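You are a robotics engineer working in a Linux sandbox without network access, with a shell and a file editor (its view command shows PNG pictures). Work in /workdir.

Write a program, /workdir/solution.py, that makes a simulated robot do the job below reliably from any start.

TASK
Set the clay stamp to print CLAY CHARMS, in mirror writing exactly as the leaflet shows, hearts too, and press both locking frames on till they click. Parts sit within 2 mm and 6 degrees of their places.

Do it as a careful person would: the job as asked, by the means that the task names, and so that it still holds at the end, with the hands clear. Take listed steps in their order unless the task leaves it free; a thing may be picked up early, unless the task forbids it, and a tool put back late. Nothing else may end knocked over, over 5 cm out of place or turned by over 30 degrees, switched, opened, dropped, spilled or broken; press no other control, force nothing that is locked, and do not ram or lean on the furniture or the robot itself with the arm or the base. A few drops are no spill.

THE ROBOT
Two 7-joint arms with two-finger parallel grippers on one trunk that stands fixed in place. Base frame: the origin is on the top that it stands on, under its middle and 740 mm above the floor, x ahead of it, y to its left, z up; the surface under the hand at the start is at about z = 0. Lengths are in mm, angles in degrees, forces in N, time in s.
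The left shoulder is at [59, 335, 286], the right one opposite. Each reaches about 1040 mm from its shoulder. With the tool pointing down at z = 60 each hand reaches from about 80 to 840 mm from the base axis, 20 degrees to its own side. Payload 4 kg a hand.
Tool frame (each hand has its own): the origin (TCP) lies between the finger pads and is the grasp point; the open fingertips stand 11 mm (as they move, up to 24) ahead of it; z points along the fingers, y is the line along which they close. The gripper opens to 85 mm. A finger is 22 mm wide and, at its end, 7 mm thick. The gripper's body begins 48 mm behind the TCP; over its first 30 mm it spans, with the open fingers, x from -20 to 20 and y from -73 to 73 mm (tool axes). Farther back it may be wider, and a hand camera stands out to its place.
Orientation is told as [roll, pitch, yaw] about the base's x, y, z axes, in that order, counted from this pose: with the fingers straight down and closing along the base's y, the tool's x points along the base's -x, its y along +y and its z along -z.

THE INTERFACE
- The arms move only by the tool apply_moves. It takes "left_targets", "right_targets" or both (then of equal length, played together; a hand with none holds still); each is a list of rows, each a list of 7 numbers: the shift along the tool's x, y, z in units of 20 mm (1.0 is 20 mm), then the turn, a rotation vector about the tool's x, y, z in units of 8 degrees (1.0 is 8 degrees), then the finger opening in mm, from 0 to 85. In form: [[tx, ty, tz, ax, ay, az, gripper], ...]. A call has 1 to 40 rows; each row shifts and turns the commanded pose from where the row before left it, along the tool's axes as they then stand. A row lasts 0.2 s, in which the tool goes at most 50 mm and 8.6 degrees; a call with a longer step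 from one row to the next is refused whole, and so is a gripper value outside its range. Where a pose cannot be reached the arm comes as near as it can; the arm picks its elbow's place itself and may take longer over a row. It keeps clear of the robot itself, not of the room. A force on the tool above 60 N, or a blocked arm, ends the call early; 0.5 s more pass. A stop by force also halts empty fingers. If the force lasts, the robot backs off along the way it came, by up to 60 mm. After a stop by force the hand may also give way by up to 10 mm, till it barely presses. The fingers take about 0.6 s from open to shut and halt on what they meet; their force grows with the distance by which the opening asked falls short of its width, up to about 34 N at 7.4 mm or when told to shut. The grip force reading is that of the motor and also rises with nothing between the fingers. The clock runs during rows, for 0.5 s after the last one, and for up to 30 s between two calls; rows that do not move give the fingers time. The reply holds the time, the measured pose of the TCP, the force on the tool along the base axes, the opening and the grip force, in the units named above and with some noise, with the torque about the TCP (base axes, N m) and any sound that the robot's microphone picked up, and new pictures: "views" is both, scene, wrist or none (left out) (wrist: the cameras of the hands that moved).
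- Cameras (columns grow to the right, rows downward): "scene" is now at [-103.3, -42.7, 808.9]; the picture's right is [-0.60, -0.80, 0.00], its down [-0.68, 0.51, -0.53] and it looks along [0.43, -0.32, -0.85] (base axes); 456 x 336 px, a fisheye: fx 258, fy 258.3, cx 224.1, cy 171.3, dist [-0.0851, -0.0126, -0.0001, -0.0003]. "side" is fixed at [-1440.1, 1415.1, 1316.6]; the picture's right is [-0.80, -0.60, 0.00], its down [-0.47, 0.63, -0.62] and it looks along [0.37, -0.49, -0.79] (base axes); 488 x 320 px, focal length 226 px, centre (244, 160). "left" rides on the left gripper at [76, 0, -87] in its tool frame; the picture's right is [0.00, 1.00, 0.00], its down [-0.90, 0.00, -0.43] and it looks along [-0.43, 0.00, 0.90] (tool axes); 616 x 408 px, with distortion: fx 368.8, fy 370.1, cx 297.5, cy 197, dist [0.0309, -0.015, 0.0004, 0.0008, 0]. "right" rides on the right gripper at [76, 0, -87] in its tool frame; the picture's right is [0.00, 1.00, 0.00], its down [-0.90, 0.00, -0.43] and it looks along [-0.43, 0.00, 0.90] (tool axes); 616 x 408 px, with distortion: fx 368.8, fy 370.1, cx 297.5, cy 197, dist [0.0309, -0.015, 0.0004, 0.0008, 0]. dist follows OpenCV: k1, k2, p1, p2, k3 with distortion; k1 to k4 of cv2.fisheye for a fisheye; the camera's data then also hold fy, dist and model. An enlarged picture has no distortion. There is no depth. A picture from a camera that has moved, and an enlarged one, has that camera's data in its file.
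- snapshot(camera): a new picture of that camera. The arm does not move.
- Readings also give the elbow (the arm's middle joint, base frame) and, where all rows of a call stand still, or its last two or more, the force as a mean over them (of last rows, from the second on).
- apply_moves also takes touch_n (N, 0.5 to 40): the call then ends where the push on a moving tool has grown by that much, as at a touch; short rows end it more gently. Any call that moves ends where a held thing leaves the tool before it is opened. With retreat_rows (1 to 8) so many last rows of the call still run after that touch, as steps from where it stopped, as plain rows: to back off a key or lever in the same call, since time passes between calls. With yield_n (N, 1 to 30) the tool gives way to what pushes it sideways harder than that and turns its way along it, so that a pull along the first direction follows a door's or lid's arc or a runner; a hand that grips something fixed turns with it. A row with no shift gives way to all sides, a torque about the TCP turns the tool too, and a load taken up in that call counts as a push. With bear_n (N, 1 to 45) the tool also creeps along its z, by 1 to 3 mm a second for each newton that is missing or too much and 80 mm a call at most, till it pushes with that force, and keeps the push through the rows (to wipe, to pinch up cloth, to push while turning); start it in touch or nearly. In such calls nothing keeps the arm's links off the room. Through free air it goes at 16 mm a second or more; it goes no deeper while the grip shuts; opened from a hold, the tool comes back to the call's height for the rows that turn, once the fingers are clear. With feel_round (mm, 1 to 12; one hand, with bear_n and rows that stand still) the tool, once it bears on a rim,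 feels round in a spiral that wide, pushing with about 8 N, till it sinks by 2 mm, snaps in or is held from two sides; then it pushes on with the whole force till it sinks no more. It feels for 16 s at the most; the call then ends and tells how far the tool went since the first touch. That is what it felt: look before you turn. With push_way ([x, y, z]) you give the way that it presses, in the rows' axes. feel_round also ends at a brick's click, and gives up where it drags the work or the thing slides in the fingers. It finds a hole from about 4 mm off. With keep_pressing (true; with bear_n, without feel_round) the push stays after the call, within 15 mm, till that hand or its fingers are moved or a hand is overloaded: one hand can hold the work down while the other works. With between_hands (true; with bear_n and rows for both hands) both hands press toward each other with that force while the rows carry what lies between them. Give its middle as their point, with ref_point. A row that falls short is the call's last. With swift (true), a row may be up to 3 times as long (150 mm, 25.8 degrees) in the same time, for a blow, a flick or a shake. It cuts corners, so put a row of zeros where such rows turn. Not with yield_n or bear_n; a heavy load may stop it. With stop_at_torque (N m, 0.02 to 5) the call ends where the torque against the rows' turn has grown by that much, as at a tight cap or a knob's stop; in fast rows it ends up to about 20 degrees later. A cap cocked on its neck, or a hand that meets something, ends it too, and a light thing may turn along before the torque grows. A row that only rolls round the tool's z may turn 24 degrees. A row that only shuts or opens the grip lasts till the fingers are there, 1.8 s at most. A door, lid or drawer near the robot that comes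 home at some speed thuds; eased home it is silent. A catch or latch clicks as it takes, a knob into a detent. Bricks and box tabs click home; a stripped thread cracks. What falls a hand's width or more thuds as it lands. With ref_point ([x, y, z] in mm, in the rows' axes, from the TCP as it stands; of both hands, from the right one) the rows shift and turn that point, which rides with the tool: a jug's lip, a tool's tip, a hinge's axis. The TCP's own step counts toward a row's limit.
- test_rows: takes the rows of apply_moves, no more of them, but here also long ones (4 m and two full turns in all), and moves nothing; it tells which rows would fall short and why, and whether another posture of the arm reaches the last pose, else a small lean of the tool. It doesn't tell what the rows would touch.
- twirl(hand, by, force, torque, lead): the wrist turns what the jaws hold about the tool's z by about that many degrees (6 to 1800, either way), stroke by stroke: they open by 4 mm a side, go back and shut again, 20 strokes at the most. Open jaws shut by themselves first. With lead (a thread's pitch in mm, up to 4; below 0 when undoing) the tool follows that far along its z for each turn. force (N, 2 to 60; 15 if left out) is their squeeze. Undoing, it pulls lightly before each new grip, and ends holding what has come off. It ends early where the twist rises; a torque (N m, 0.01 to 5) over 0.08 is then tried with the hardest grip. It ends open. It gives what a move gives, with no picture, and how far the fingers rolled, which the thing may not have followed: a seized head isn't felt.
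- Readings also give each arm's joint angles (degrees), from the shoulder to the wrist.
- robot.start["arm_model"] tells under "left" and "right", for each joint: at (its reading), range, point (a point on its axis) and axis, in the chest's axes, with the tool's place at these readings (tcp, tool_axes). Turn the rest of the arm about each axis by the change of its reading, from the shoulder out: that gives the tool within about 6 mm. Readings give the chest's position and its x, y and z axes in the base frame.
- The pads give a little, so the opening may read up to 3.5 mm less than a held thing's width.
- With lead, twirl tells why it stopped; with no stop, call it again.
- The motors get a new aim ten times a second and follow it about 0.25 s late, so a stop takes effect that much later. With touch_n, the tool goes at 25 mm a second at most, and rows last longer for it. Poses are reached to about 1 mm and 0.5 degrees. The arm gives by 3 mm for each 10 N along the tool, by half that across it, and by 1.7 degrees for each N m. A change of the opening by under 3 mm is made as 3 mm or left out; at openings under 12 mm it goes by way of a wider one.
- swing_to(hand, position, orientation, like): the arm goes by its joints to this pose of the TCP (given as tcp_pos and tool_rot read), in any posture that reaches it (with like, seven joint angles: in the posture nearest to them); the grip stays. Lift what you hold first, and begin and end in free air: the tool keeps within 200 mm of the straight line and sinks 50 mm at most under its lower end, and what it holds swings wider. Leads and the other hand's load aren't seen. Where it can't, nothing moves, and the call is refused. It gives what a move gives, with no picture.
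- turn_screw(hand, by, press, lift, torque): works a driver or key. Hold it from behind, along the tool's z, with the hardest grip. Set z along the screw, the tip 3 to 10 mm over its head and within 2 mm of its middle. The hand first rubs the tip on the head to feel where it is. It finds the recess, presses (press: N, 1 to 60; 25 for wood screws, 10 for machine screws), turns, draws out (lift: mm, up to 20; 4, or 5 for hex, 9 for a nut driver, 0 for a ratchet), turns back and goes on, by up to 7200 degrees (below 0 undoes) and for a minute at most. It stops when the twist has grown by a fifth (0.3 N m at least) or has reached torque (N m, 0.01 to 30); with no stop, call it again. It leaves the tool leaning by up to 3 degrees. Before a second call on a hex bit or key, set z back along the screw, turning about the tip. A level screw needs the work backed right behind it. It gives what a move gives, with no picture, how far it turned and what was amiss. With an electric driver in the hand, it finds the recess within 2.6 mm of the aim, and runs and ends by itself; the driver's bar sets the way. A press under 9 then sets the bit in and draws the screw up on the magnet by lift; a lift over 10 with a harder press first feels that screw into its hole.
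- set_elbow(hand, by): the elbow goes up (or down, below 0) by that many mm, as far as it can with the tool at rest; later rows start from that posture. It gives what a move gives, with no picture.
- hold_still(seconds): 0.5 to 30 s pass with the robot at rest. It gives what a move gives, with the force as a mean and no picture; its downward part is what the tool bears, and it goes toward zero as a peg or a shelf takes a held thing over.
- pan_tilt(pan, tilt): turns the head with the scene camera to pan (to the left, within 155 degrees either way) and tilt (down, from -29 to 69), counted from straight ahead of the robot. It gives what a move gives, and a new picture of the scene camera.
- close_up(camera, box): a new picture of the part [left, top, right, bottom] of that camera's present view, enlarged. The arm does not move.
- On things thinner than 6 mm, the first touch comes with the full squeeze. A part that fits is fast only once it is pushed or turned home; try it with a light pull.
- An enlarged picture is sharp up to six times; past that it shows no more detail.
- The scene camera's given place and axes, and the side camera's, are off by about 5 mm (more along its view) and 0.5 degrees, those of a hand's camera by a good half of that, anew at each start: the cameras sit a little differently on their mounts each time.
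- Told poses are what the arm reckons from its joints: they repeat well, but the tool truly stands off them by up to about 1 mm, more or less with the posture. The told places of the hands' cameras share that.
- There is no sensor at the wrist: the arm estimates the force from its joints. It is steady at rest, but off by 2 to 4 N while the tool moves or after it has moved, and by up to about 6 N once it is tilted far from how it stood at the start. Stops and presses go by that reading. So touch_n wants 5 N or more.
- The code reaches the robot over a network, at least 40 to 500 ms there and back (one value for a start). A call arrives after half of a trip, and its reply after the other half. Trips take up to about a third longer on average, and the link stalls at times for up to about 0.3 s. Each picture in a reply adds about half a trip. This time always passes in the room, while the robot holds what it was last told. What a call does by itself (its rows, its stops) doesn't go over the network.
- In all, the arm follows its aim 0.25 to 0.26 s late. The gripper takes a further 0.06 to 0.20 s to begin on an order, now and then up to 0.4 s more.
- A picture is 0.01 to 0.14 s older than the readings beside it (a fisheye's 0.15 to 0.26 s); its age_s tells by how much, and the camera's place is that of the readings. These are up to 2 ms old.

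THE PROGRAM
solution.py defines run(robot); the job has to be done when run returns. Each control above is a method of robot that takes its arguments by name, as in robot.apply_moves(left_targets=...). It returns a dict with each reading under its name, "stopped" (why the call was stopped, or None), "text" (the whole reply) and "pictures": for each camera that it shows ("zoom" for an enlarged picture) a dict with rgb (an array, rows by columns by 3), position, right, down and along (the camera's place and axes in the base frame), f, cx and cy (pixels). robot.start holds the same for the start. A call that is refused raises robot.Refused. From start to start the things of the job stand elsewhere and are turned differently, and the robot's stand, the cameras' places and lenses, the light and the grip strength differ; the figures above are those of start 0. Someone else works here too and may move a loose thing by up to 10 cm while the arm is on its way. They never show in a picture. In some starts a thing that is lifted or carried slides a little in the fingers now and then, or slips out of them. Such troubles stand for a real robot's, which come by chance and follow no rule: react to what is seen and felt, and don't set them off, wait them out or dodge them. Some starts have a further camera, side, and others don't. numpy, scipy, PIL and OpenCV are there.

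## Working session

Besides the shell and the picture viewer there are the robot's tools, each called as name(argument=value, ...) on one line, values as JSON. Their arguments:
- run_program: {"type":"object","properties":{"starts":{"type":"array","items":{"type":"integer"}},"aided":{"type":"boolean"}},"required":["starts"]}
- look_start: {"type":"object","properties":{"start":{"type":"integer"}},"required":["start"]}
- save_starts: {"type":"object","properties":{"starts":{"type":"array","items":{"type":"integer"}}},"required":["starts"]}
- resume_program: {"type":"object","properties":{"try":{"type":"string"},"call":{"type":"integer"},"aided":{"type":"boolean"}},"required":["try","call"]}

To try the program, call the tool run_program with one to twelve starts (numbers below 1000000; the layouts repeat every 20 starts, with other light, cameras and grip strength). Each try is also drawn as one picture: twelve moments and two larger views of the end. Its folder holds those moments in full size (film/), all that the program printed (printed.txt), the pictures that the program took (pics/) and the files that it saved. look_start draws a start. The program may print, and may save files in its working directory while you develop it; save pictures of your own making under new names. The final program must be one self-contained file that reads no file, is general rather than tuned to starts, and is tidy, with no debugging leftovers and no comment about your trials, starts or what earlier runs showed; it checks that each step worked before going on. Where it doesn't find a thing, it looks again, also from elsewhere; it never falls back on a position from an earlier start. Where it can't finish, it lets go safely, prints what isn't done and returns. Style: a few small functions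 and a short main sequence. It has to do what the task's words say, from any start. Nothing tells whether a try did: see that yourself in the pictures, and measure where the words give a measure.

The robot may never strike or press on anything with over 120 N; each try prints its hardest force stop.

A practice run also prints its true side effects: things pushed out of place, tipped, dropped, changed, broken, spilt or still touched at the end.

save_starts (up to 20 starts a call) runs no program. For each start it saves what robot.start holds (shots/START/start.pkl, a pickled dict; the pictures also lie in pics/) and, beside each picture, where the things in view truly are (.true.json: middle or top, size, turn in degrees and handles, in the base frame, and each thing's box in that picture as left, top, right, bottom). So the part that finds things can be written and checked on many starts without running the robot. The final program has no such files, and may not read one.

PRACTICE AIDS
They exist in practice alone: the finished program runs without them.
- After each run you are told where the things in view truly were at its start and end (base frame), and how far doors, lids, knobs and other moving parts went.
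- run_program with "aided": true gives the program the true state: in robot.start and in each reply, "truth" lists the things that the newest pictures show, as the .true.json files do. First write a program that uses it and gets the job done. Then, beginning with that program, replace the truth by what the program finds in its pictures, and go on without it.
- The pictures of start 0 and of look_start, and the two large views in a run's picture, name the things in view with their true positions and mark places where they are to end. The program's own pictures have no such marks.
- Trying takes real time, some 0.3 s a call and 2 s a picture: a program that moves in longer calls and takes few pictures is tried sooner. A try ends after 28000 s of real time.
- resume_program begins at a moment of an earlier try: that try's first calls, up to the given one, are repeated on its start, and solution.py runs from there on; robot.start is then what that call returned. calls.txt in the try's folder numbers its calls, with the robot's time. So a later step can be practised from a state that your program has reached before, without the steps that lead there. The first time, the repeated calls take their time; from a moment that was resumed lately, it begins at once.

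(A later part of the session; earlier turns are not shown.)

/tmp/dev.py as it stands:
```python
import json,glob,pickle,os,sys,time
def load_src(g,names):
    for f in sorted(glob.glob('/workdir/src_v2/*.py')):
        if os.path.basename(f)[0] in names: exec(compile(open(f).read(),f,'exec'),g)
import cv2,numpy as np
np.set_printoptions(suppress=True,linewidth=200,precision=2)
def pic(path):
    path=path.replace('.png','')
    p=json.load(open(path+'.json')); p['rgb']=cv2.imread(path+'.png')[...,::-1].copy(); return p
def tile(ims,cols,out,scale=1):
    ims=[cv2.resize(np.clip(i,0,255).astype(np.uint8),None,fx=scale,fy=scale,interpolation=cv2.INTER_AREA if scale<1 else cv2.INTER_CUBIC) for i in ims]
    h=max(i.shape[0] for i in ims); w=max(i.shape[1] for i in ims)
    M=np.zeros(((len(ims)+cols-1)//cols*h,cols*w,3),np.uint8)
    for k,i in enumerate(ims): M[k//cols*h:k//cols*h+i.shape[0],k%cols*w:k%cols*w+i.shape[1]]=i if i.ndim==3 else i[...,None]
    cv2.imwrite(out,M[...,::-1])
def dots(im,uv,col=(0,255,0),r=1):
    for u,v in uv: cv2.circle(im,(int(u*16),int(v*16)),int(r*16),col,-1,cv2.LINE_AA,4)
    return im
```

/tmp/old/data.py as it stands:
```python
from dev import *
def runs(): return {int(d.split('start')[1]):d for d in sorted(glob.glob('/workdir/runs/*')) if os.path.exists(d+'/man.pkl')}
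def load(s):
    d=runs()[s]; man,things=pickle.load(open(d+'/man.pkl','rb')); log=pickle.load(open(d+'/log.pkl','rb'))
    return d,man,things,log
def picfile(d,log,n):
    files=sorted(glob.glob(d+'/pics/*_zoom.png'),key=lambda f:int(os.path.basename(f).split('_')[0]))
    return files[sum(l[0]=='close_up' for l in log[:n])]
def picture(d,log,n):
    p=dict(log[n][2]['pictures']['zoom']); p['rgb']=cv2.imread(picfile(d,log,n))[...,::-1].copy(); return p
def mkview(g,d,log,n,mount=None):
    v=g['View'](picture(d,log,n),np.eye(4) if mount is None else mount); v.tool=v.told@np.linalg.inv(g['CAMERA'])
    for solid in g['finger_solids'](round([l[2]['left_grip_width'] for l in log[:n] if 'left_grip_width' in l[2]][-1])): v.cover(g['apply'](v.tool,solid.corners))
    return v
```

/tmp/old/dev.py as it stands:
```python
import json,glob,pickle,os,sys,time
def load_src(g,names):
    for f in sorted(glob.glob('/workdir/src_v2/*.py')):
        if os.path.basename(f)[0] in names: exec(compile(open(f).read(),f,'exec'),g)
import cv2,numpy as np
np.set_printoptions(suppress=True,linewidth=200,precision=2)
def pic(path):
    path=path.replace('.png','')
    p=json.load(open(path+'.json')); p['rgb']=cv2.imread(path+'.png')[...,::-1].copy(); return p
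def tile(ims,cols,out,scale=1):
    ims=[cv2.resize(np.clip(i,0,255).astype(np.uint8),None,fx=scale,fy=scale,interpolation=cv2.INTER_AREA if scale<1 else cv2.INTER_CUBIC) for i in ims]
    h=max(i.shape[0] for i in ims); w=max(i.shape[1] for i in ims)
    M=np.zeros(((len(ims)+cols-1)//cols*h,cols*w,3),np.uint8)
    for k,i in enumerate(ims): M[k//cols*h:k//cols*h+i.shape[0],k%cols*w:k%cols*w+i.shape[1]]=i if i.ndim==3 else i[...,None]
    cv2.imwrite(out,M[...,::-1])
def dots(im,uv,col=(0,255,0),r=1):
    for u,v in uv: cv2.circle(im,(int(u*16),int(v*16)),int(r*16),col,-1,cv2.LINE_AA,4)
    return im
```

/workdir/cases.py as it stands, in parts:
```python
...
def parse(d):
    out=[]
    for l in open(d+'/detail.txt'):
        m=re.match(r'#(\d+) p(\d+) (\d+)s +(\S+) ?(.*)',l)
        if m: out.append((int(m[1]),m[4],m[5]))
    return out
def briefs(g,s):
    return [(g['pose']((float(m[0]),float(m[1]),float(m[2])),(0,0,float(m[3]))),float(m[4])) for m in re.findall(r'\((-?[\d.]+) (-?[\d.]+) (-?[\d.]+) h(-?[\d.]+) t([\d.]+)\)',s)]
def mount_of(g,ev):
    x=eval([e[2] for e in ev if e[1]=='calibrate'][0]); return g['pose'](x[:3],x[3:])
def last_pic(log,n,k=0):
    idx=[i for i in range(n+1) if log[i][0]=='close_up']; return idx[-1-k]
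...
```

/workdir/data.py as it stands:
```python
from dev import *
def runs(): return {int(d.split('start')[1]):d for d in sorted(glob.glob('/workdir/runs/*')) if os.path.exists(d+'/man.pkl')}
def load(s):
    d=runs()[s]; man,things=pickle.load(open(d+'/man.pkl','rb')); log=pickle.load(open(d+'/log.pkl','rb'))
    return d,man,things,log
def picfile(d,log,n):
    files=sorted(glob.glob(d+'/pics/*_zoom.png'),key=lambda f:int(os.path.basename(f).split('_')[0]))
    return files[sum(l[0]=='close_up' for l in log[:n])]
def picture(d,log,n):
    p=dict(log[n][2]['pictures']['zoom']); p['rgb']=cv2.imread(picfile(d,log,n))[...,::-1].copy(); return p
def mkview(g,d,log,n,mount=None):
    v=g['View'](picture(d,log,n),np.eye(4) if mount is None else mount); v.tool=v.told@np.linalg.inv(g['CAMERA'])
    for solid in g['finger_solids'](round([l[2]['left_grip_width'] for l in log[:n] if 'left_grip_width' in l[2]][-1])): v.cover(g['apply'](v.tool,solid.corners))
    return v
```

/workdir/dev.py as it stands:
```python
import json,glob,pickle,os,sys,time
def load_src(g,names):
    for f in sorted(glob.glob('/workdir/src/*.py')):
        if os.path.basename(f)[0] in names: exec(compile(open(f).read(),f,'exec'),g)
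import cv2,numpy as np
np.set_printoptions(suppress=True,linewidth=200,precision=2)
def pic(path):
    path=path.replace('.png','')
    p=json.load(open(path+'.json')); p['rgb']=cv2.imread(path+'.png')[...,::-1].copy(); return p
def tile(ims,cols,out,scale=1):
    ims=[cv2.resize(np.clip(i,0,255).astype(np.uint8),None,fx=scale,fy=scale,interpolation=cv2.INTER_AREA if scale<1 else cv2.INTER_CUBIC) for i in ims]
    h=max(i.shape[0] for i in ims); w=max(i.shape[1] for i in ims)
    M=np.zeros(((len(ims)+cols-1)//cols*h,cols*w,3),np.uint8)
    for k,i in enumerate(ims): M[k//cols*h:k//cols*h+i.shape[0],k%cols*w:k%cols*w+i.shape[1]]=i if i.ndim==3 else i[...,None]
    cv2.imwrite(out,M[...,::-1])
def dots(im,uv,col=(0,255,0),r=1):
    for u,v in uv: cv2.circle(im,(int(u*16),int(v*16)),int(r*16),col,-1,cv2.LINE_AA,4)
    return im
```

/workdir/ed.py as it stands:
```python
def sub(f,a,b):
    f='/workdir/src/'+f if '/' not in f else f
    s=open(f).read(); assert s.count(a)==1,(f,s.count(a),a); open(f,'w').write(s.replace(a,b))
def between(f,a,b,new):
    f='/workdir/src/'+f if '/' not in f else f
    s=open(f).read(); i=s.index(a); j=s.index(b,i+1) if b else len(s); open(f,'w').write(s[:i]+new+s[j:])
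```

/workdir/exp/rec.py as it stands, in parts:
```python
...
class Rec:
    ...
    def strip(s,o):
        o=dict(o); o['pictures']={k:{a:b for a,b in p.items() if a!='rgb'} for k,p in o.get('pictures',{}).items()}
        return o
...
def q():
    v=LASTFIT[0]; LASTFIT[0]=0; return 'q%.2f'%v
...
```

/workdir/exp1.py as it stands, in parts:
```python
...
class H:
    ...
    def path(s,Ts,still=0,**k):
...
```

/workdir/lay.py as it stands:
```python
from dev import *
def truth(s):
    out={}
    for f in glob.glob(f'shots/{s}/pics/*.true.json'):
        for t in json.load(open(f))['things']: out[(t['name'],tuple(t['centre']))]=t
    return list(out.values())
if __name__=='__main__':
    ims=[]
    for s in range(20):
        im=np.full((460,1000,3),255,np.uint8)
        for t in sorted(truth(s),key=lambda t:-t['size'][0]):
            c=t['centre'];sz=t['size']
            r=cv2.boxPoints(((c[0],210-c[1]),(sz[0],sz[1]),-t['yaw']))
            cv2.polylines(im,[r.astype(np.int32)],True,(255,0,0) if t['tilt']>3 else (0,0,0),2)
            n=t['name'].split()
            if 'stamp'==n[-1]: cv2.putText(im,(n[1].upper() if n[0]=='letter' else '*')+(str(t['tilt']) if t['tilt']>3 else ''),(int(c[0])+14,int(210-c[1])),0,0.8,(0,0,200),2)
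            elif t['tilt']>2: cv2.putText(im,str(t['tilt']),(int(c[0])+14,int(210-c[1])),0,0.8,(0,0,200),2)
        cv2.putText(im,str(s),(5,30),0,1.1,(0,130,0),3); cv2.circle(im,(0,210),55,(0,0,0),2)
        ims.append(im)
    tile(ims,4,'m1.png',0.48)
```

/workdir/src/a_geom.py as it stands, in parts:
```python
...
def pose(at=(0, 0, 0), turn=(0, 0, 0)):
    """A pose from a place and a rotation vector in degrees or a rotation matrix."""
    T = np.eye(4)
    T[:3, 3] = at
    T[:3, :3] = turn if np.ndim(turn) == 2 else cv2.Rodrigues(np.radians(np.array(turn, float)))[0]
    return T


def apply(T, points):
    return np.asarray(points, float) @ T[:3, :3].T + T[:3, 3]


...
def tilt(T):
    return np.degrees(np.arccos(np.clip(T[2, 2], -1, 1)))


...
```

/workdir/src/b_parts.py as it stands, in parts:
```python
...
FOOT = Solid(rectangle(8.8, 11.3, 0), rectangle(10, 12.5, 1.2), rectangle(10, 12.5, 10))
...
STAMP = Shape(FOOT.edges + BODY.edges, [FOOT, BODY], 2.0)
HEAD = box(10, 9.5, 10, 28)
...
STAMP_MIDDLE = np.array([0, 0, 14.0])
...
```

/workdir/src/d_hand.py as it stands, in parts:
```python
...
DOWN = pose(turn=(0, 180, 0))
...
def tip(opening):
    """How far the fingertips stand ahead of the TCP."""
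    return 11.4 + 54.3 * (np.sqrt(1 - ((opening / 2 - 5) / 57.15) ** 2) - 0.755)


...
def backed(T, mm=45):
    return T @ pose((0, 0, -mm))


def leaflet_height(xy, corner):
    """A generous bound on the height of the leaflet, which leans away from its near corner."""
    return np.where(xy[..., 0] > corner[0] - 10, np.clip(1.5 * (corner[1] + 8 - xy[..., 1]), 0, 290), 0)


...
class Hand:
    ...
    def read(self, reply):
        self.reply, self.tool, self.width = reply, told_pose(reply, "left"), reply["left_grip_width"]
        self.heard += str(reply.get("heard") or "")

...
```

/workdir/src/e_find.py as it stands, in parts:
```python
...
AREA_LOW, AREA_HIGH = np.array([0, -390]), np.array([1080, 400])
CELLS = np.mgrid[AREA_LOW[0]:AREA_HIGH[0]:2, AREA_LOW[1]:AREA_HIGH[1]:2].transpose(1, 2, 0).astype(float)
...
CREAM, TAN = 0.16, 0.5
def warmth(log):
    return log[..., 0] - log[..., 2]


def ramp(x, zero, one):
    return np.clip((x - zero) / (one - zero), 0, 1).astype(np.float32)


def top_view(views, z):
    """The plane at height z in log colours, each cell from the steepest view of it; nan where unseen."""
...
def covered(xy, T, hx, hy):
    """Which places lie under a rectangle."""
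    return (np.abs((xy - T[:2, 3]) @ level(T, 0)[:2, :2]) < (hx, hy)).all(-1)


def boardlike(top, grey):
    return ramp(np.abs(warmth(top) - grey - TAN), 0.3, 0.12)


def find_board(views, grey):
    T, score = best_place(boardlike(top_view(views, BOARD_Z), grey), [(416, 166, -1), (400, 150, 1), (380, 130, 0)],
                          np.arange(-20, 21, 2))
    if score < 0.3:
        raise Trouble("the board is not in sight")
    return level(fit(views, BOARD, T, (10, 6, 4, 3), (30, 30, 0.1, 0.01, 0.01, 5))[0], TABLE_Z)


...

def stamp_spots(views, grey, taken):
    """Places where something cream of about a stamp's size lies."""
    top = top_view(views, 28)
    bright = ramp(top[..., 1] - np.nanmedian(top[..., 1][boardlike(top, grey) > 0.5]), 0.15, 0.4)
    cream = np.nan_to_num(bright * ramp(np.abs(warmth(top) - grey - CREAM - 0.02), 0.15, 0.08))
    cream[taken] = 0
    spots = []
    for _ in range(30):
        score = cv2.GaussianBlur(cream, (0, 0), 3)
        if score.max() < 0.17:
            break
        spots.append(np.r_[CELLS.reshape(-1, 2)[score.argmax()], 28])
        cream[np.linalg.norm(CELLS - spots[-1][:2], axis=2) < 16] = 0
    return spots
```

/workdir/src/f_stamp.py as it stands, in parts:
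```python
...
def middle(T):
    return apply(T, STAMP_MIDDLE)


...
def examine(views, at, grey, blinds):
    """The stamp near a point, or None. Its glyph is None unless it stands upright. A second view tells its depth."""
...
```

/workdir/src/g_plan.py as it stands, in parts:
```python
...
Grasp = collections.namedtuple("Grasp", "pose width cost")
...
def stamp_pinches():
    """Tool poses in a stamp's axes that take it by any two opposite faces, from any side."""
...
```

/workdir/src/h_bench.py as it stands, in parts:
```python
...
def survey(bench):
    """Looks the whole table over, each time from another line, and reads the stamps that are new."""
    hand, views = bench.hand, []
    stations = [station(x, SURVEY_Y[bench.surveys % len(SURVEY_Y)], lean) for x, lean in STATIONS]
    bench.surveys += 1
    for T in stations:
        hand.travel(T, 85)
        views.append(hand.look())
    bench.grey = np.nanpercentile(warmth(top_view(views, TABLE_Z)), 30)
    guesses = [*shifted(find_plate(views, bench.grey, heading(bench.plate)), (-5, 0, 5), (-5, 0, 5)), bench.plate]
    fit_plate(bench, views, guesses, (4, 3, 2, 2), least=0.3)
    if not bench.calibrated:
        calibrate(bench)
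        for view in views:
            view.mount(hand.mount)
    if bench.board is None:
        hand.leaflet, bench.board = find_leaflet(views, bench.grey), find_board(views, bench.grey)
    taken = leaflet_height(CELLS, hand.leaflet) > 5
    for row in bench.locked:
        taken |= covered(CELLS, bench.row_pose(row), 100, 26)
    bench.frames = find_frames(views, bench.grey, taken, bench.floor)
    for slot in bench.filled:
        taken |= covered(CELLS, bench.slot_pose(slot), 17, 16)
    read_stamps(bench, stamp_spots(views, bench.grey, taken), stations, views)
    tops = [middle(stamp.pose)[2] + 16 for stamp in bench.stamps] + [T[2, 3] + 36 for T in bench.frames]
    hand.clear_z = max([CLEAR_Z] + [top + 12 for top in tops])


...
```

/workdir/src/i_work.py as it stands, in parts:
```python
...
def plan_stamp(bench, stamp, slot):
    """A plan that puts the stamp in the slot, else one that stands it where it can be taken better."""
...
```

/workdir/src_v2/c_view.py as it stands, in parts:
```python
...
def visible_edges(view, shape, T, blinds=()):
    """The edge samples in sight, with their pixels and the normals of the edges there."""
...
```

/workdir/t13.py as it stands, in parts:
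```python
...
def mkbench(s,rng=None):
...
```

View /workdir/o.png

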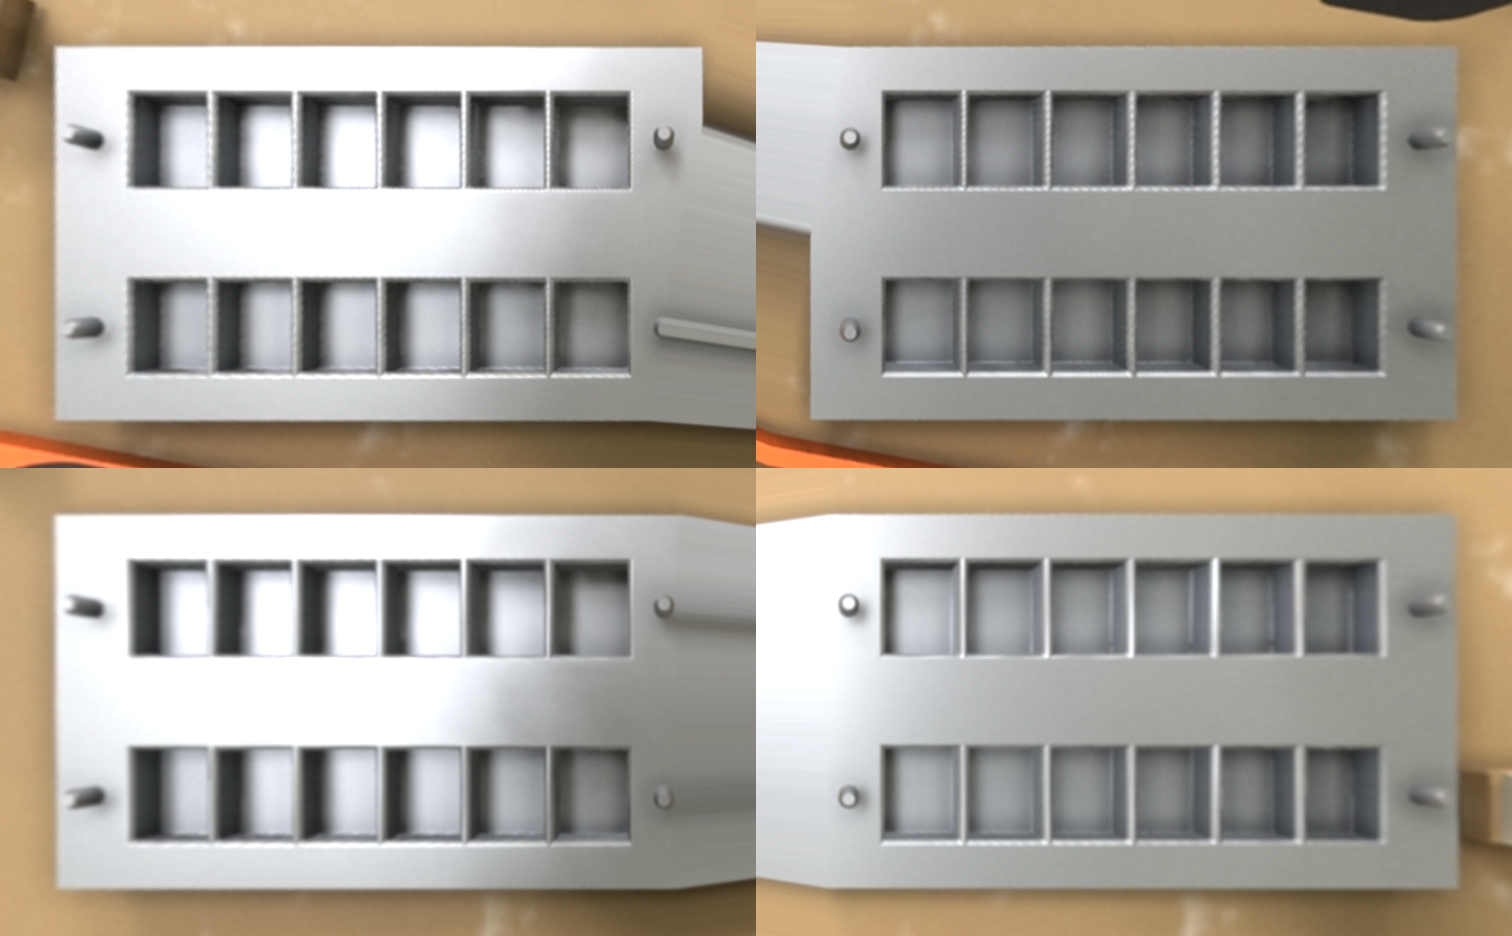

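```bash
cd /workdir && cat > show.py <<'E'
import sys,glob,os,cv2
from dev import tile
d=sys.argv[1]; files=sorted(glob.glob(d+'/pics/*_zoom.png'),key=lambda f:int(os.path.basename(f).split('_')[0]))
ims=[]
for p in eval(sys.argv[2]):
    im=cv2.imread(files[p-1])[...,::-1].copy(); cv2.putText(im,str(p),(5,30),0,1,(255,255,0),2); ims.append(im)
tile(ims,int(sys.argv[3]),'o.png',float(sys.argv[4]))
E
python show.py runs/023_start92 "[75,76,77,78,79,80,81,82,83,84,85,90]" 4 0.65
```

```text
(no output)
```

View /workdir/o.png

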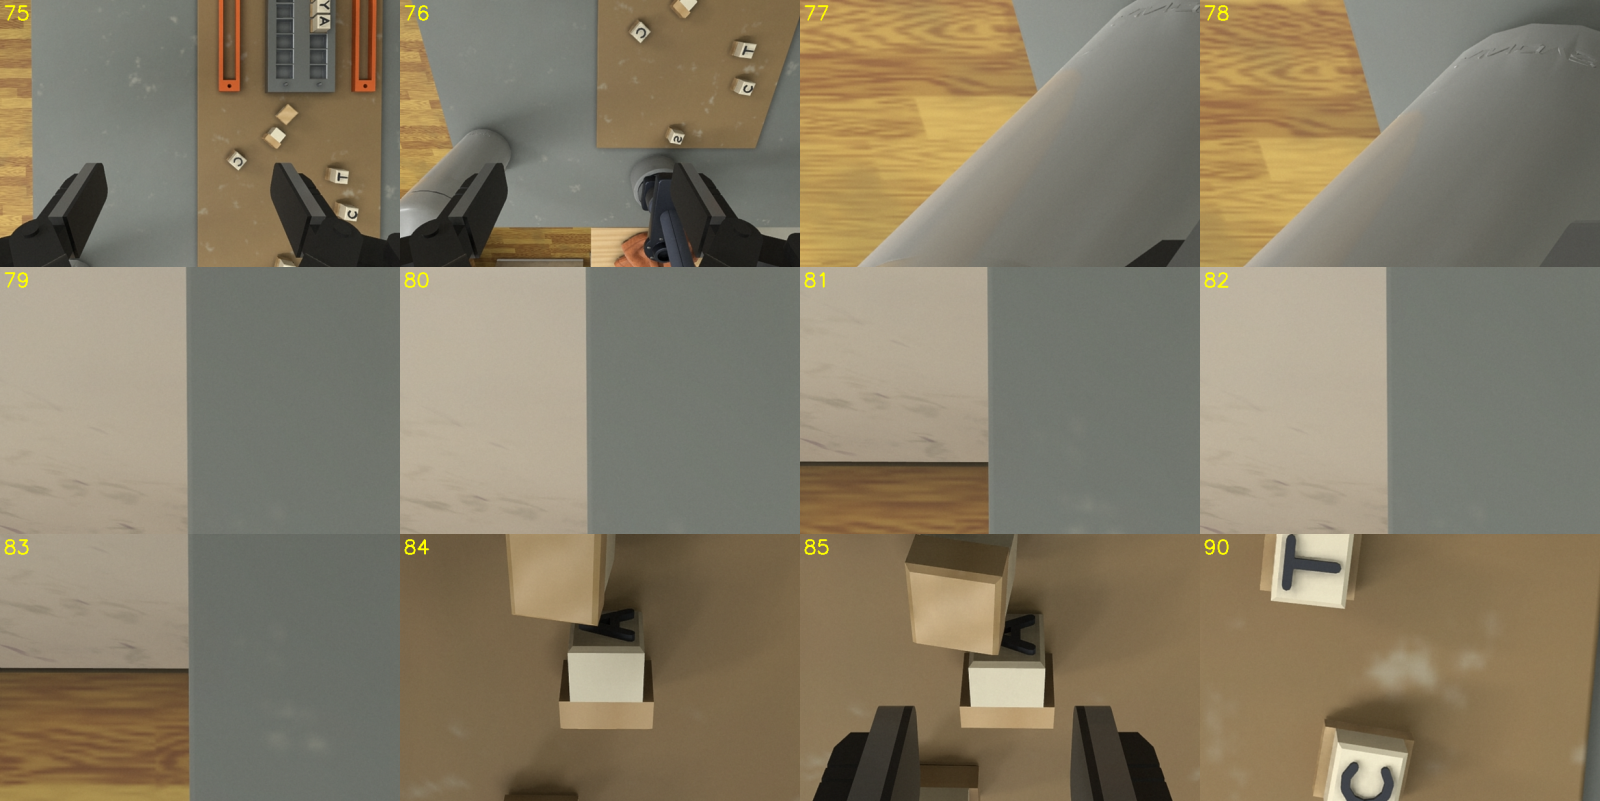

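```bash
cd /workdir && cat > t49.py <<'E'
from lay import *
from cases import *
load_src(globals(),'abcdefgh')
print(sorted(collections.Counter(t['tilt'] for s in range(20) for t in truth(s) if t['name'].endswith('stamp')).items()))
def surveys(d):
    log=pickle.load(open(d+'/log.pkl','rb')); ev=parse(d); mount=mount_of(globals(),ev)
    high=[i for i in range(len(log)) if log[i][0]=='close_up' and log[i][1]['box']==[0,0,616,408] and log[i][2]['pictures']['zoom']['position'][2]>330]
    for n,w,r in ev:
        if w=='survey':
            views=[mkview(globals(),d,log,i,mount) for i in [i for i in high if i<n][-4:]]
            yield n,r,views,np.nanpercentile(warmth(top_view(views,0)),30)
if __name__=='__main__':
    ims=[]
    for d,ks in (('runs/023_start92',(4,5,6)),('runs/023_start81',(0,)),('runs/023_start83',(0,)),('runs/023_start85',(0,)),('runs/023_start94',(0,)),('runs/023_start97',(0,)),('runs/023_start90',(0,))):
        for k,(n,r,views,grey) in enumerate(surveys(d)):
            if k in ks:
                top=top_view(views,28); bl=boardlike(top,grey); rel=top[...,1]-np.nanmedian(top[...,1][bl>0.5])
                im=np.nan_to_num(np.dstack([bl*np.clip(rel*600,0,255),np.clip(128+rel*300,0,255)*0.5,np.clip(128+rel*300,0,255)*0.5]))
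                ims.append(im.transpose(1,0,2)[::-1])
                i,j=(np.array([346,-19])-AREA_LOW)//2
                if '92' in d: print(rel[i-8:i+8:2,j-8:j+8:2].round(2)); print((warmth(top)-grey)[i-2:i+2,j-2:j+2])
            if k>=max(ks): break
    tile(ims,3,'o.png',1)
E
python t49.py 2>&1 | grep -v -i warn
```

```text
[(0, 232), (30, 1), (45, 1), (90, 4), (101, 5)]
[[-0.06 -0.07 -0.08 -0.14 -0.19  0.07 -0.18 -0.22]
 [-0.07 -0.08 -0.11 -0.19  0.11  0.47  0.35 -0.14]
 [-0.1  -0.13 -0.19  0.04  0.4   0.41  0.41  0.33]
 [-0.16 -0.23  0.05  0.43  0.43  0.41  0.4   0.4 ]
 [-0.21  0.05  0.45  0.47  0.46  0.45  0.45  0.46]
 [-0.17  0.19  0.43  0.42  0.44  0.46  0.45  0.26]
 [-0.14 -0.24 -0.02  0.38  0.39  0.39  0.27 -0.12]
 [-0.14 -0.2  -0.31 -0.11  0.42  0.31 -0.16 -0.3 ]]
[[0.42 0.44 0.44 0.44]
 [0.4  0.41 0.42 0.42]
 [0.39 0.39 0.39 0.4 ]
 [0.4  0.4  0.39 0.39]]
[[-0.14 -0.18 -0.27 -0.35 -0.38 -0.34 -0.05 -0.34]
 [-0.16 -0.31 -0.42 -0.04  0.    0.03  0.48  0.31]
 [-0.29 -0.44 -0.15  0.02 -0.06  0.39  0.42  0.43]
 [-0.4  -0.21  0.05 -0.1   0.4   0.43  0.43  0.42]
 [-0.47 -0.14 -0.06  0.39  0.47  0.47  0.47  0.46]
 [-0.45 -0.71 -0.15  0.43  0.42  0.46  0.47  0.46]
 [-0.36 -0.52 -0.66 -0.29  0.35  0.4   0.4   0.32]
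 [-0.32 -0.37 -0.41 -0.4  -0.14  0.39  0.39 -0.14]]
[[0.54 0.46 0.41 0.41]
 [0.45 0.39 0.38 0.38]
 [0.39 0.37 0.37 0.37]
 [0.37 0.37 0.37 0.37]]
[[-0.09 -0.11 -0.16 -0.23 -0.26 -0.22 -0.2  -0.25]
 [-0.08 -0.15 -0.28 -0.34  0.05  0.38  0.49  0.03]
 [-0.15 -0.26 -0.38  0.04  0.23  0.44  0.44  0.45]
 [-0.24 -0.35  0.05  0.19  0.46  0.45  0.44  0.44]
 [-0.29 -0.22  0.17  0.49  0.5   0.5   0.48  0.49]
 [-0.3  -0.4   0.25  0.47  0.46  0.49  0.5   0.47]
 [-0.27 -0.39 -0.5   0.2   0.43  0.42  0.43  0.12]
 [-0.24 -0.29 -0.38 -0.45  0.06  0.45  0.25 -0.17]]
[[0.46 0.43 0.42 0.43]
 [0.41 0.4  0.41 0.41]
 [0.39 0.39 0.39 0.39]
 [0.39 0.4  0.39 0.39]]
```

View /workdir/o.png

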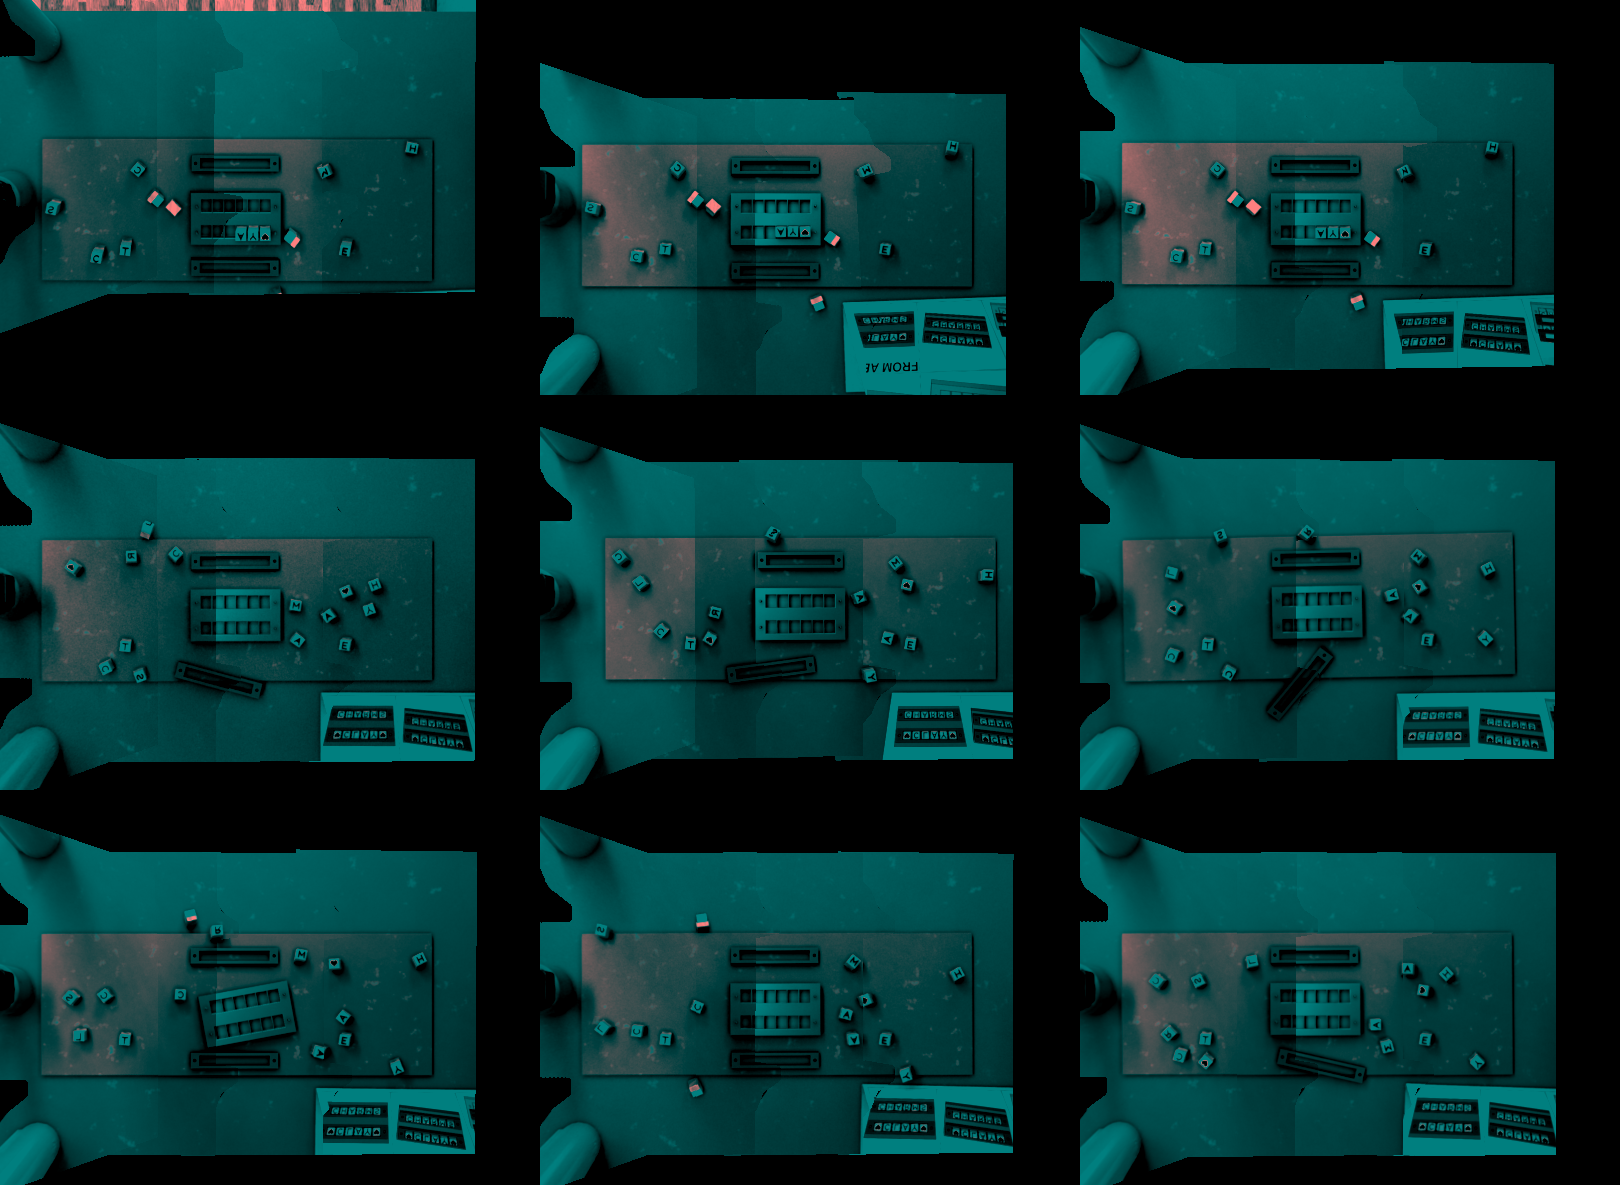

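```bash
cd /workdir && cat lay.py && cp src/e_find.py /tmp/e_old.py && python - <<'E'
from ed import *
between('e_find.py','def stamp_spots',None,'''def stamp_spots(views, grey, taken):
    """Places where something of about a stamp's size shows a body's cream or a foot's pale tan."""
    top = top_view(views, 28)
    tan = boardlike(top, grey)
    bright = top[..., 1] - np.nanmedian(top[..., 1][tan > 0.5])
    body = ramp(bright, 0.15, 0.4) * ramp(np.abs(warmth(top) - grey - CREAM - 0.02), 0.15, 0.08)
    pale = np.nan_to_num(bright * tan).clip(0)
    likeness = np.fmax(body, ramp(pale - cv2.GaussianBlur(pale, (0, 0), 15), 0.18, 0.33)) * ~taken
    spots, surroundings = [], 1.5 * cv2.GaussianBlur(likeness, (0, 0), 20)
    for _ in range(30):
        score = cv2.GaussianBlur(likeness, (0, 0), 3) - surroundings
        if score.max() < 0.16:
            break
        spots.append(np.r_[CELLS.reshape(-1, 2)[score.argmax()], 28])
        likeness[np.linalg.norm(CELLS - spots[-1][:2], axis=2) < 16] = 0
    return spots
''')
E
cat > t50.py <<'E'
from t49 import *
new=stamp_spots
s=open('/tmp/e_old.py').read(); exec(s[s.index('def stamp_spots'):]); old=stamp_spots
a,n=map(int,sys.argv[1:3])
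for d in sorted(glob.glob('runs/02[0-3]_start*'))[a::n]:
    if not os.path.exists(d+'/log.pkl'): continue
    out=[]
    for k,(i,r,views,grey) in enumerate(surveys(d)):
        if k>4: break
        taken=leaflet_height(CELLS,np.array(eval(re.sub(r'(?<=\d)\.? +',', ',r.split('leaflet ')[1].strip()))))>5
        if k: taken|=covered(CELLS,briefs(globals(),r)[0][0],77,44)
        A,B=old(views,grey,taken),new(views,grey,taken)
        known=[np.array(m,float) for m in re.findall(r'\((-?\d+),(-?\d+)\)',r)]
        near=lambda p,L,w: any(np.linalg.norm(p[:2]-q[:2])<w for q in L)
        lost=[p[:2].astype(int).tolist() for p in A if not near(p,B,10) and near(p,known,25)]
        more=[p[:2].astype(int).tolist() for p in B if not near(p,A,14)]
        out.append('%d>%d%s%s'%(len(A),len(B),' LOST%s'%lost if lost else '',' +%s'%more if more else ''))
    print(d[5:],' | '.join(out),flush=True)
E
export OMP_NUM_THREADS=1; (python t50.py 0 2 > o1.txt 2>&1 & python t50.py 1 2 > o2.txt 2>&1; wait); cat o1.txt o2.txt | grep -v -i warn | cut -c1-260
```

```text
from dev import *
def truth(s):
    out={}
    for f in glob.glob(f'shots/{s}/pics/*.true.json'):
        for t in json.load(open(f))['things']: out[(t['name'],tuple(t['centre']))]=t
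    return list(out.values())
if __name__=='__main__':
    ims=[]
    for s in range(20):
        im=np.full((460,1000,3),255,np.uint8)
        for t in sorted(truth(s),key=lambda t:-t['size'][0]):
            c=t['centre'];sz=t['size']
            r=cv2.boxPoints(((c[0],210-c[1]),(sz[0],sz[1]),-t['yaw']))
            cv2.polylines(im,[r.astype(np.int32)],True,(255,0,0) if t['tilt']>3 else (0,0,0),2)
            n=t['name'].split()
            if 'stamp'==n[-1]: cv2.putText(im,(n[1].upper() if n[0]=='letter' else '*')+(str(t['tilt']) if t['tilt']>3 else ''),(int(c[0])+14,int(210-c[1])),0,0.8,(0,0,200),2)
            elif t['tilt']>2: cv2.putText(im,str(t['tilt']),(int(c[0])+14,int(210-c[1])),0,0.8,(0,0,200),2)
        cv2.putText(im,str(s),(5,30),0,1.1,(0,130,0),3); cv2.circle(im,(0,210),55,(0,0,0),2)
        ims.append(im)
    tile(ims,4,'m1.png',0.48)
[(0, 232), (30, 1), (45, 1), (90, 4), (101, 5)]
020_start20 14>14
020_start23 19>15
020_start26 16>14 | 16>23 LOST[[254, -110], [164, -84]] +[[496, 382], [438, 398], [362, 384], [650, 384], [266, 386], [132, 398], [540, 380], [602, 382], [160, 398], [238, 398], [754, 398]]
020_start28 15>14
Traceback (most recent call last):
  File "/workdir/t50.py", line 8, in <module>
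    for k,(i,r,views,grey) in enumerate(surveys(d)):
                              ~~~~~~~~~^^^^^^^^^^^^
  File "/workdir/t49.py", line 6, in surveys
    log=pickle.load(open(d+'/log.pkl','rb')); ev=parse(d); mount=mount_of(globals(),ev)
                                                                 ~~~~~~~~^^^^^^^^^^^^^^
  File "/workdir/cases.py", line 12, in mount_of
    x=eval([e[2] for e in ev if e[1]=='calibrate'][0]); return g['pose'](x[:3],x[3:])
           ~~~~~~~~~~~~~~~~~~~~~~~~~~~~~~~~~~~~~~~^^^
IndexError: list index out of range
[(0, 232), (30, 1), (45, 1), (90, 4), (101, 5)]
020_start21 16>15 | 24>28 LOST[[278, -176], [210, -162], [590, -34]] +[[496, 382], [270, 382], [362, 380], [132, 398], [544, 380], [604, 382], [650, 382], [440, 398]]
020_start25 15>14
020_start27 16>14
020_start29 22>21 | 11>18 +[[652, 384], [270, 382], [498, 382], [362, 380], [134, 398], [164, 398], [698, 380], [240, 398], [544, 380]]
020_start38 15>14
021_start42 23>15 | 20>24 LOST[[186, -158]] +[[652, 384], [498, 380], [362, 380], [698, 380], [758, 386], [268, 380]] | 5>8 +[[268, 382], [134, 398], [162, 398]] | 13>7 | 9>14 +[[652, 382], [498, 380], [362, 380], [542, 380], [698, 380], [756, 398], [434, 398]
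021_start50 14>14 | 21>30 LOST[[586, -82]] +[[652, 384], [498, 384], [364, 382], [544, 382], [698, 382], [758, 398], [134, 398], [604, 398], [270, 380], [294, 398], [410, 380]]
021_start52 17>18 +[[86, 106]]
021_start55 16>14 | 24>30 LOST[[110, 8]] +[[650, 388], [496, 384], [362, 384], [270, 386], [696, 384], [542, 384], [758, 398], [132, 398], [410, 384], [180, 384], [238, 398]]
021_start57 15>14
022_start42 17>14 | 22>29 +[[652, 382], [268, 382], [496, 382], [360, 380], [162, 398], [698, 380], [134, 398], [758, 398], [238, 398], [434, 398], [542, 382]] | 10>10 | 12>10 | 16>20 +[[654, 382], [362, 380], [498, 380], [268, 382], [544, 380], [134, 398]]
022_start56 19>16 | 13>21 +[[654, 398], [698, 384], [758, 398], [498, 384], [268, 386], [362, 384], [132, 398], [654, 380], [238, 398], [440, 398], [166, 398]] | 4>3 | 6>2
022_start66 17>14 | 12>21 LOST[[250, -108]] +[[272, 390], [366, 390], [138, 398], [500, 390], [182, 398], [242, 398], [654, 388], [546, 388], [412, 386], [606, 398], [700, 384], [760, 398]] | 3>2 | 4>2
022_start73 18>16 | 21>30 LOST[[248, -110]] +[[498, 386], [362, 384], [602, 398], [268, 384], [134, 398], [438, 398], [656, 398], [544, 386], [164, 398], [238, 398], [292, 398], [758, 398]] | 7>7 | 9>6 | 13>23 LOST[[248, -110]] +[[362, 384], [498, 386], [268, 
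023_start81 14>14 | 21>24 LOST[[212, -158]] +[[652, 390], [270, 384], [136, 398], [170, 398], [698, 380]] | 13>13 | 15>13 | 19>22 LOST[[210, -160]] +[[72, 398], [654, 386], [500, 382], [364, 380], [442, 398]]
023_start85 14>14 | 22>28 LOST[[672, -48], [180, -134]] +[[500, 386], [366, 384], [270, 386], [654, 386], [138, 398], [440, 398], [546, 384], [606, 386], [170, 398], [242, 398]] | 13>13 | 12>12 | 17>29 +[[656, 398], [366, 386], [138, 398], [412, 382], [296, 39
023_start90 15>14 | 22>26 +[[652, 390], [362, 384], [268, 386], [696, 384], [132, 398], [758, 386], [496, 384]] | 13>13 | 11>10 | 15>24 LOST[[888, 392]] +[[70, 398], [270, 386], [654, 384], [498, 386], [442, 398], [134, 398], [240, 398], [178, 398], [544, 380]
023_start94 14>14 | 20>28 +[[654, 388], [700, 380], [270, 384], [498, 382], [364, 380], [762, 382], [134, 398], [832, 382], [544, 380], [240, 398]] | 14>13 | 12>12 | 17>24 +[[70, 398], [654, 384], [270, 382], [364, 382], [498, 382], [700, 380], [134, 398], [54
```

```bash
cd /workdir && python - <<'E'
from ed import *
between('e_find.py','def stamp_spots',None,'''def stamp_spots(views, grey, board, taken):
    """Places on the table where something of about a stamp's size shows a body's cream or a foot's pale tan."""
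    def blurred(image, cells):
        return cv2.GaussianBlur(image.astype(np.float32), (0, 0), cells)

    top, spots = top_view(views, 28), []
    warm, tan = warmth(top) - grey, boardlike(top, grey)
    bright = top[..., 1] - np.nanmedian(top[..., 1][tan > 0.5])
    body = ramp(bright, 0.15, 0.4) * ramp(np.abs(warm - CREAM - 0.02), 0.15, 0.08)
    pale = np.nan_to_num(bright * tan).clip(0)
    off_table = blurred((warm > 0.1) & ~covered(CELLS, board, 420, 170), 10) > 0.4
    likeness = np.fmax(body, ramp(pale - blurred(pale, 15), 0.18, 0.33)) * ~(taken | off_table)
    for _ in range(30):
        score = blurred(likeness, 3)
        if score.max() < 0.17:
            break
        spots.append(np.r_[CELLS.reshape(-1, 2)[score.argmax()], 28])
        likeness[np.linalg.norm(CELLS - spots[-1][:2], axis=2) < 16] = 0
    return spots
''')
sub('h_bench.py','stamp_spots(views, bench.grey, taken)','stamp_spots(views, bench.grey, bench.board, taken)')
sub('/workdir/t50.py','new(views,grey,taken)','new(views,grey,board,taken)')
sub('/workdir/t50.py',"        if k>4: break\n","        if k>4: break\n        if not k: board=find_board(views,grey)\n")
sub('/workdir/t50.py',"if not os.path.exists(d+'/log.pkl')","if not os.path.exists(d+'/log.pkl') or 'calibrate [' not in open(d+'/detail.txt').read()")
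sub('/workdir/t50.py',"lost=[p[:2].astype(int).tolist() for p in A if not near(p,B,10) and near(p,known,25)]","lost=[p[:2].astype(int).tolist() for p in known if near(p,A,8) and not near(p,B,8)]")
E
export OMP_NUM_THREADS=1; (python t50.py 0 2 > o1.txt 2>&1 & python t50.py 1 2 > o2.txt 2>&1; wait); cat o1.txt o2.txt | grep -v -i warn | cut -c1-260
```

```text
[(0, 232), (30, 1), (45, 1), (90, 4), (101, 5)]
020_start20 14>14
020_start23 19>19
020_start26 16>16 | 16>12
020_start28 15>15
021_start34 15>15
021_start44 15>15 | 14>9 | 5>5
021_start51 20>20 | 13>9 | 5>5 | 8>8 | 10>6
021_start53 17>17
021_start56 16>16 | 24>18 | 15>16 +[[308, 382]] | 17>17 | 25>19
021_start59 17>18 +[[86, 108]]
022_start51 20>20 | 14>9 | 6>6 | 10>10 | 12>7
022_start64 19>19 | 22>18 | 13>13 | 16>16 | 19>15
022_start68 23>23 | 18>11 | 10>10 | 19>19 | 19>15
022_start75 23>23 | 24>21 +[[60, 380], [38, 398]] | 13>14 +[[310, 378]] | 16>16 | 17>13
023_start83 20>20 | 19>14 | 10>10 | 14>14 | 17>12
023_start87 18>18 | 21>17 | 11>11 LOST[[689, -12]] | 13>13 | 19>15 +[[132, -94]]
023_start92 15>15 | 19>16 | 12>12 | 13>13 | 16>13 +[[346, -18]]
023_start97 15>15 | 20>17 | 16>17 +[[86, 104]] | 13>13 | 19>12
[(0, 232), (30, 1), (45, 1), (90, 4), (101, 5)]
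020_start21 16>16 | 24>20
020_start25 15>15
020_start27 16>16
020_start29 22>22 | 11>7
020_start38 15>15
021_start42 23>23 | 20>17 | 5>5 | 13>14 +[[88, 106]] | 9>5
021_start50 14>14 | 21>18
021_start52 17>18 +[[86, 106]]
021_start55 16>16 | 24>19
021_start57 15>15
022_start42 17>17 | 22>17 | 10>10 | 12>12 | 16>12
022_start56 19>19 | 13>8 | 4>4 | 6>6
022_start66 17>17 | 12>9 +[[48, 398]] | 3>3 | 4>4
022_start73 18>18 | 21>18 +[[558, -50]] | 7>8 +[[558, -40]] | 9>10 +[[560, -44]] | 13>10 +[[560, -52]]
023_start81 14>14 | 21>16 | 13>13 | 15>15 | 19>15
023_start85 14>14 | 22>18 | 13>13 | 12>12 | 17>14
023_start90 15>15 | 22>15 | 13>13 | 11>11 | 15>11
023_start94 14>14 | 20>16 | 14>14 | 12>12 | 17>12
```

```bash
cd /workdir && python - <<'E'
from ed import *
between('g_plan.py','def stamp_pinches','@functools.lru_cache(None)\ndef frame_grasps','''def stamp_pinches():
    """Tool poses in a stamp's axes that take it by any two opposite faces or edges, from any side."""
    skin, grasps = np.concatenate([FOOT.skin(1.5), HEAD.skin(1.5)]), []
    for way in set(itertools.product((-20, 0, 20), (-22, 0, 22), (-26, 0, 26))) - {(0, 0, 0)}:
        across = pose(STAMP_MIDDLE, Rotation.align_vectors([way], [(0, 1, 0)])[0].as_matrix())
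        for roll, slide, depth in itertools.product(range(0, 360, 15), range(-9, 10, 3), (-5, -2, 1, 5)):
            G = across @ pose(turn=(0, roll, 0)) @ pose((slide, 0, depth))
            points = apply(np.linalg.inv(G), skin)
            points = points[(np.abs(points[:, 0]) < 11) & (points[:, 2] < 0)]
            sides = [points[s * points[:, 1] > (s * points[:, 1]).max() - 0.7] for s in (-1, 1)]
            span, touch = sides[1].mean(0) - sides[0].mean(0), min(map(len, sides))
            if touch >= 5 and np.hypot(span[0], span[2]) < 0.25 * span[1]:
                width = round(np.ptp(points[:, 1]))
                G = backed(G @ pose((0, sides[0][:, 1].mean() + span[1] / 2, 0)), tip(width))
                grasps.append(Grasp(G, width, 20 / touch + 0.03 * abs(slide)))
    return grasps


''')
E
cat > t51.py <<'E'
from t49 import *
from t13 import mkbench, plan_stamp, stamp_pinches
import t13
t0=time.time(); g=stamp_pinches(); print(len(g),time.time()-t0,collections.Counter(x.width for x in g))
d='runs/023_start87'; log=pickle.load(open(d+'/log.pkl','rb')); ev=parse(d); mount=mount_of(globals(),ev)
b=mkbench(7); b.filled={(0,0),(0,1)}; b.plate=pose((468.7,-39.5,9.1),(0,0,-179.8)); b.grey=next(surveys(d))[3]
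views=[mkview(vars(t13),d,log,last_pic(log,164,k),mount) for k in (1,0)]
st=b.examine(views,np.array([459,-65,35.])); print(middle(st.pose),Rotation.from_matrix(st.pose[:3,:3]).as_euler('ZXZ',degrees=True))
pickle.dump((b.plate,st.pose),open('t51.pkl','wb'))
ims=[]
for v in views: ims.append(dots(v.rgb.astype(np.uint8).copy(),visible_edges(v,STAMP,st.pose)[1]))
tile(ims,2,'o.png')
t0=time.time()
try:
    plan,direct=plan_stamp(b,st,(0,2)); T=st.pose
    print('cost %.1f w %d lean %.0f -> t%.0f lean %.0f'%(plan.cost,plan.grasp.width,tilt(T@plan.grasp.pose@DOWN),tilt(plan.target),tilt(plan.target@plan.grasp.pose@DOWN)),'%.1fs'%(time.time()-t0))
except t13.Trouble as e: print(e,time.time()-t0)
E
export OMP_NUM_THREADS=1; python t51.py 2>&1 | tail -5
```

```text
[(0, 232), (30, 1), (45, 1), (90, 4), (101, 5)]
9621 5.208510875701904 Counter({35: 1976, 28: 1960, 34: 1942, 20: 1349, 32: 998, 25: 990, 19: 271, 30: 50, 31: 32, 27: 18, 33: 16, 21: 9, 22: 4, 17: 2, 23: 2, 16: 2})
[459.45 -65.41  34.34] [-48.53 121.11 128.54]
cost 3.1 w 35 lean 18 -> t90 lean 30 6.1s
```

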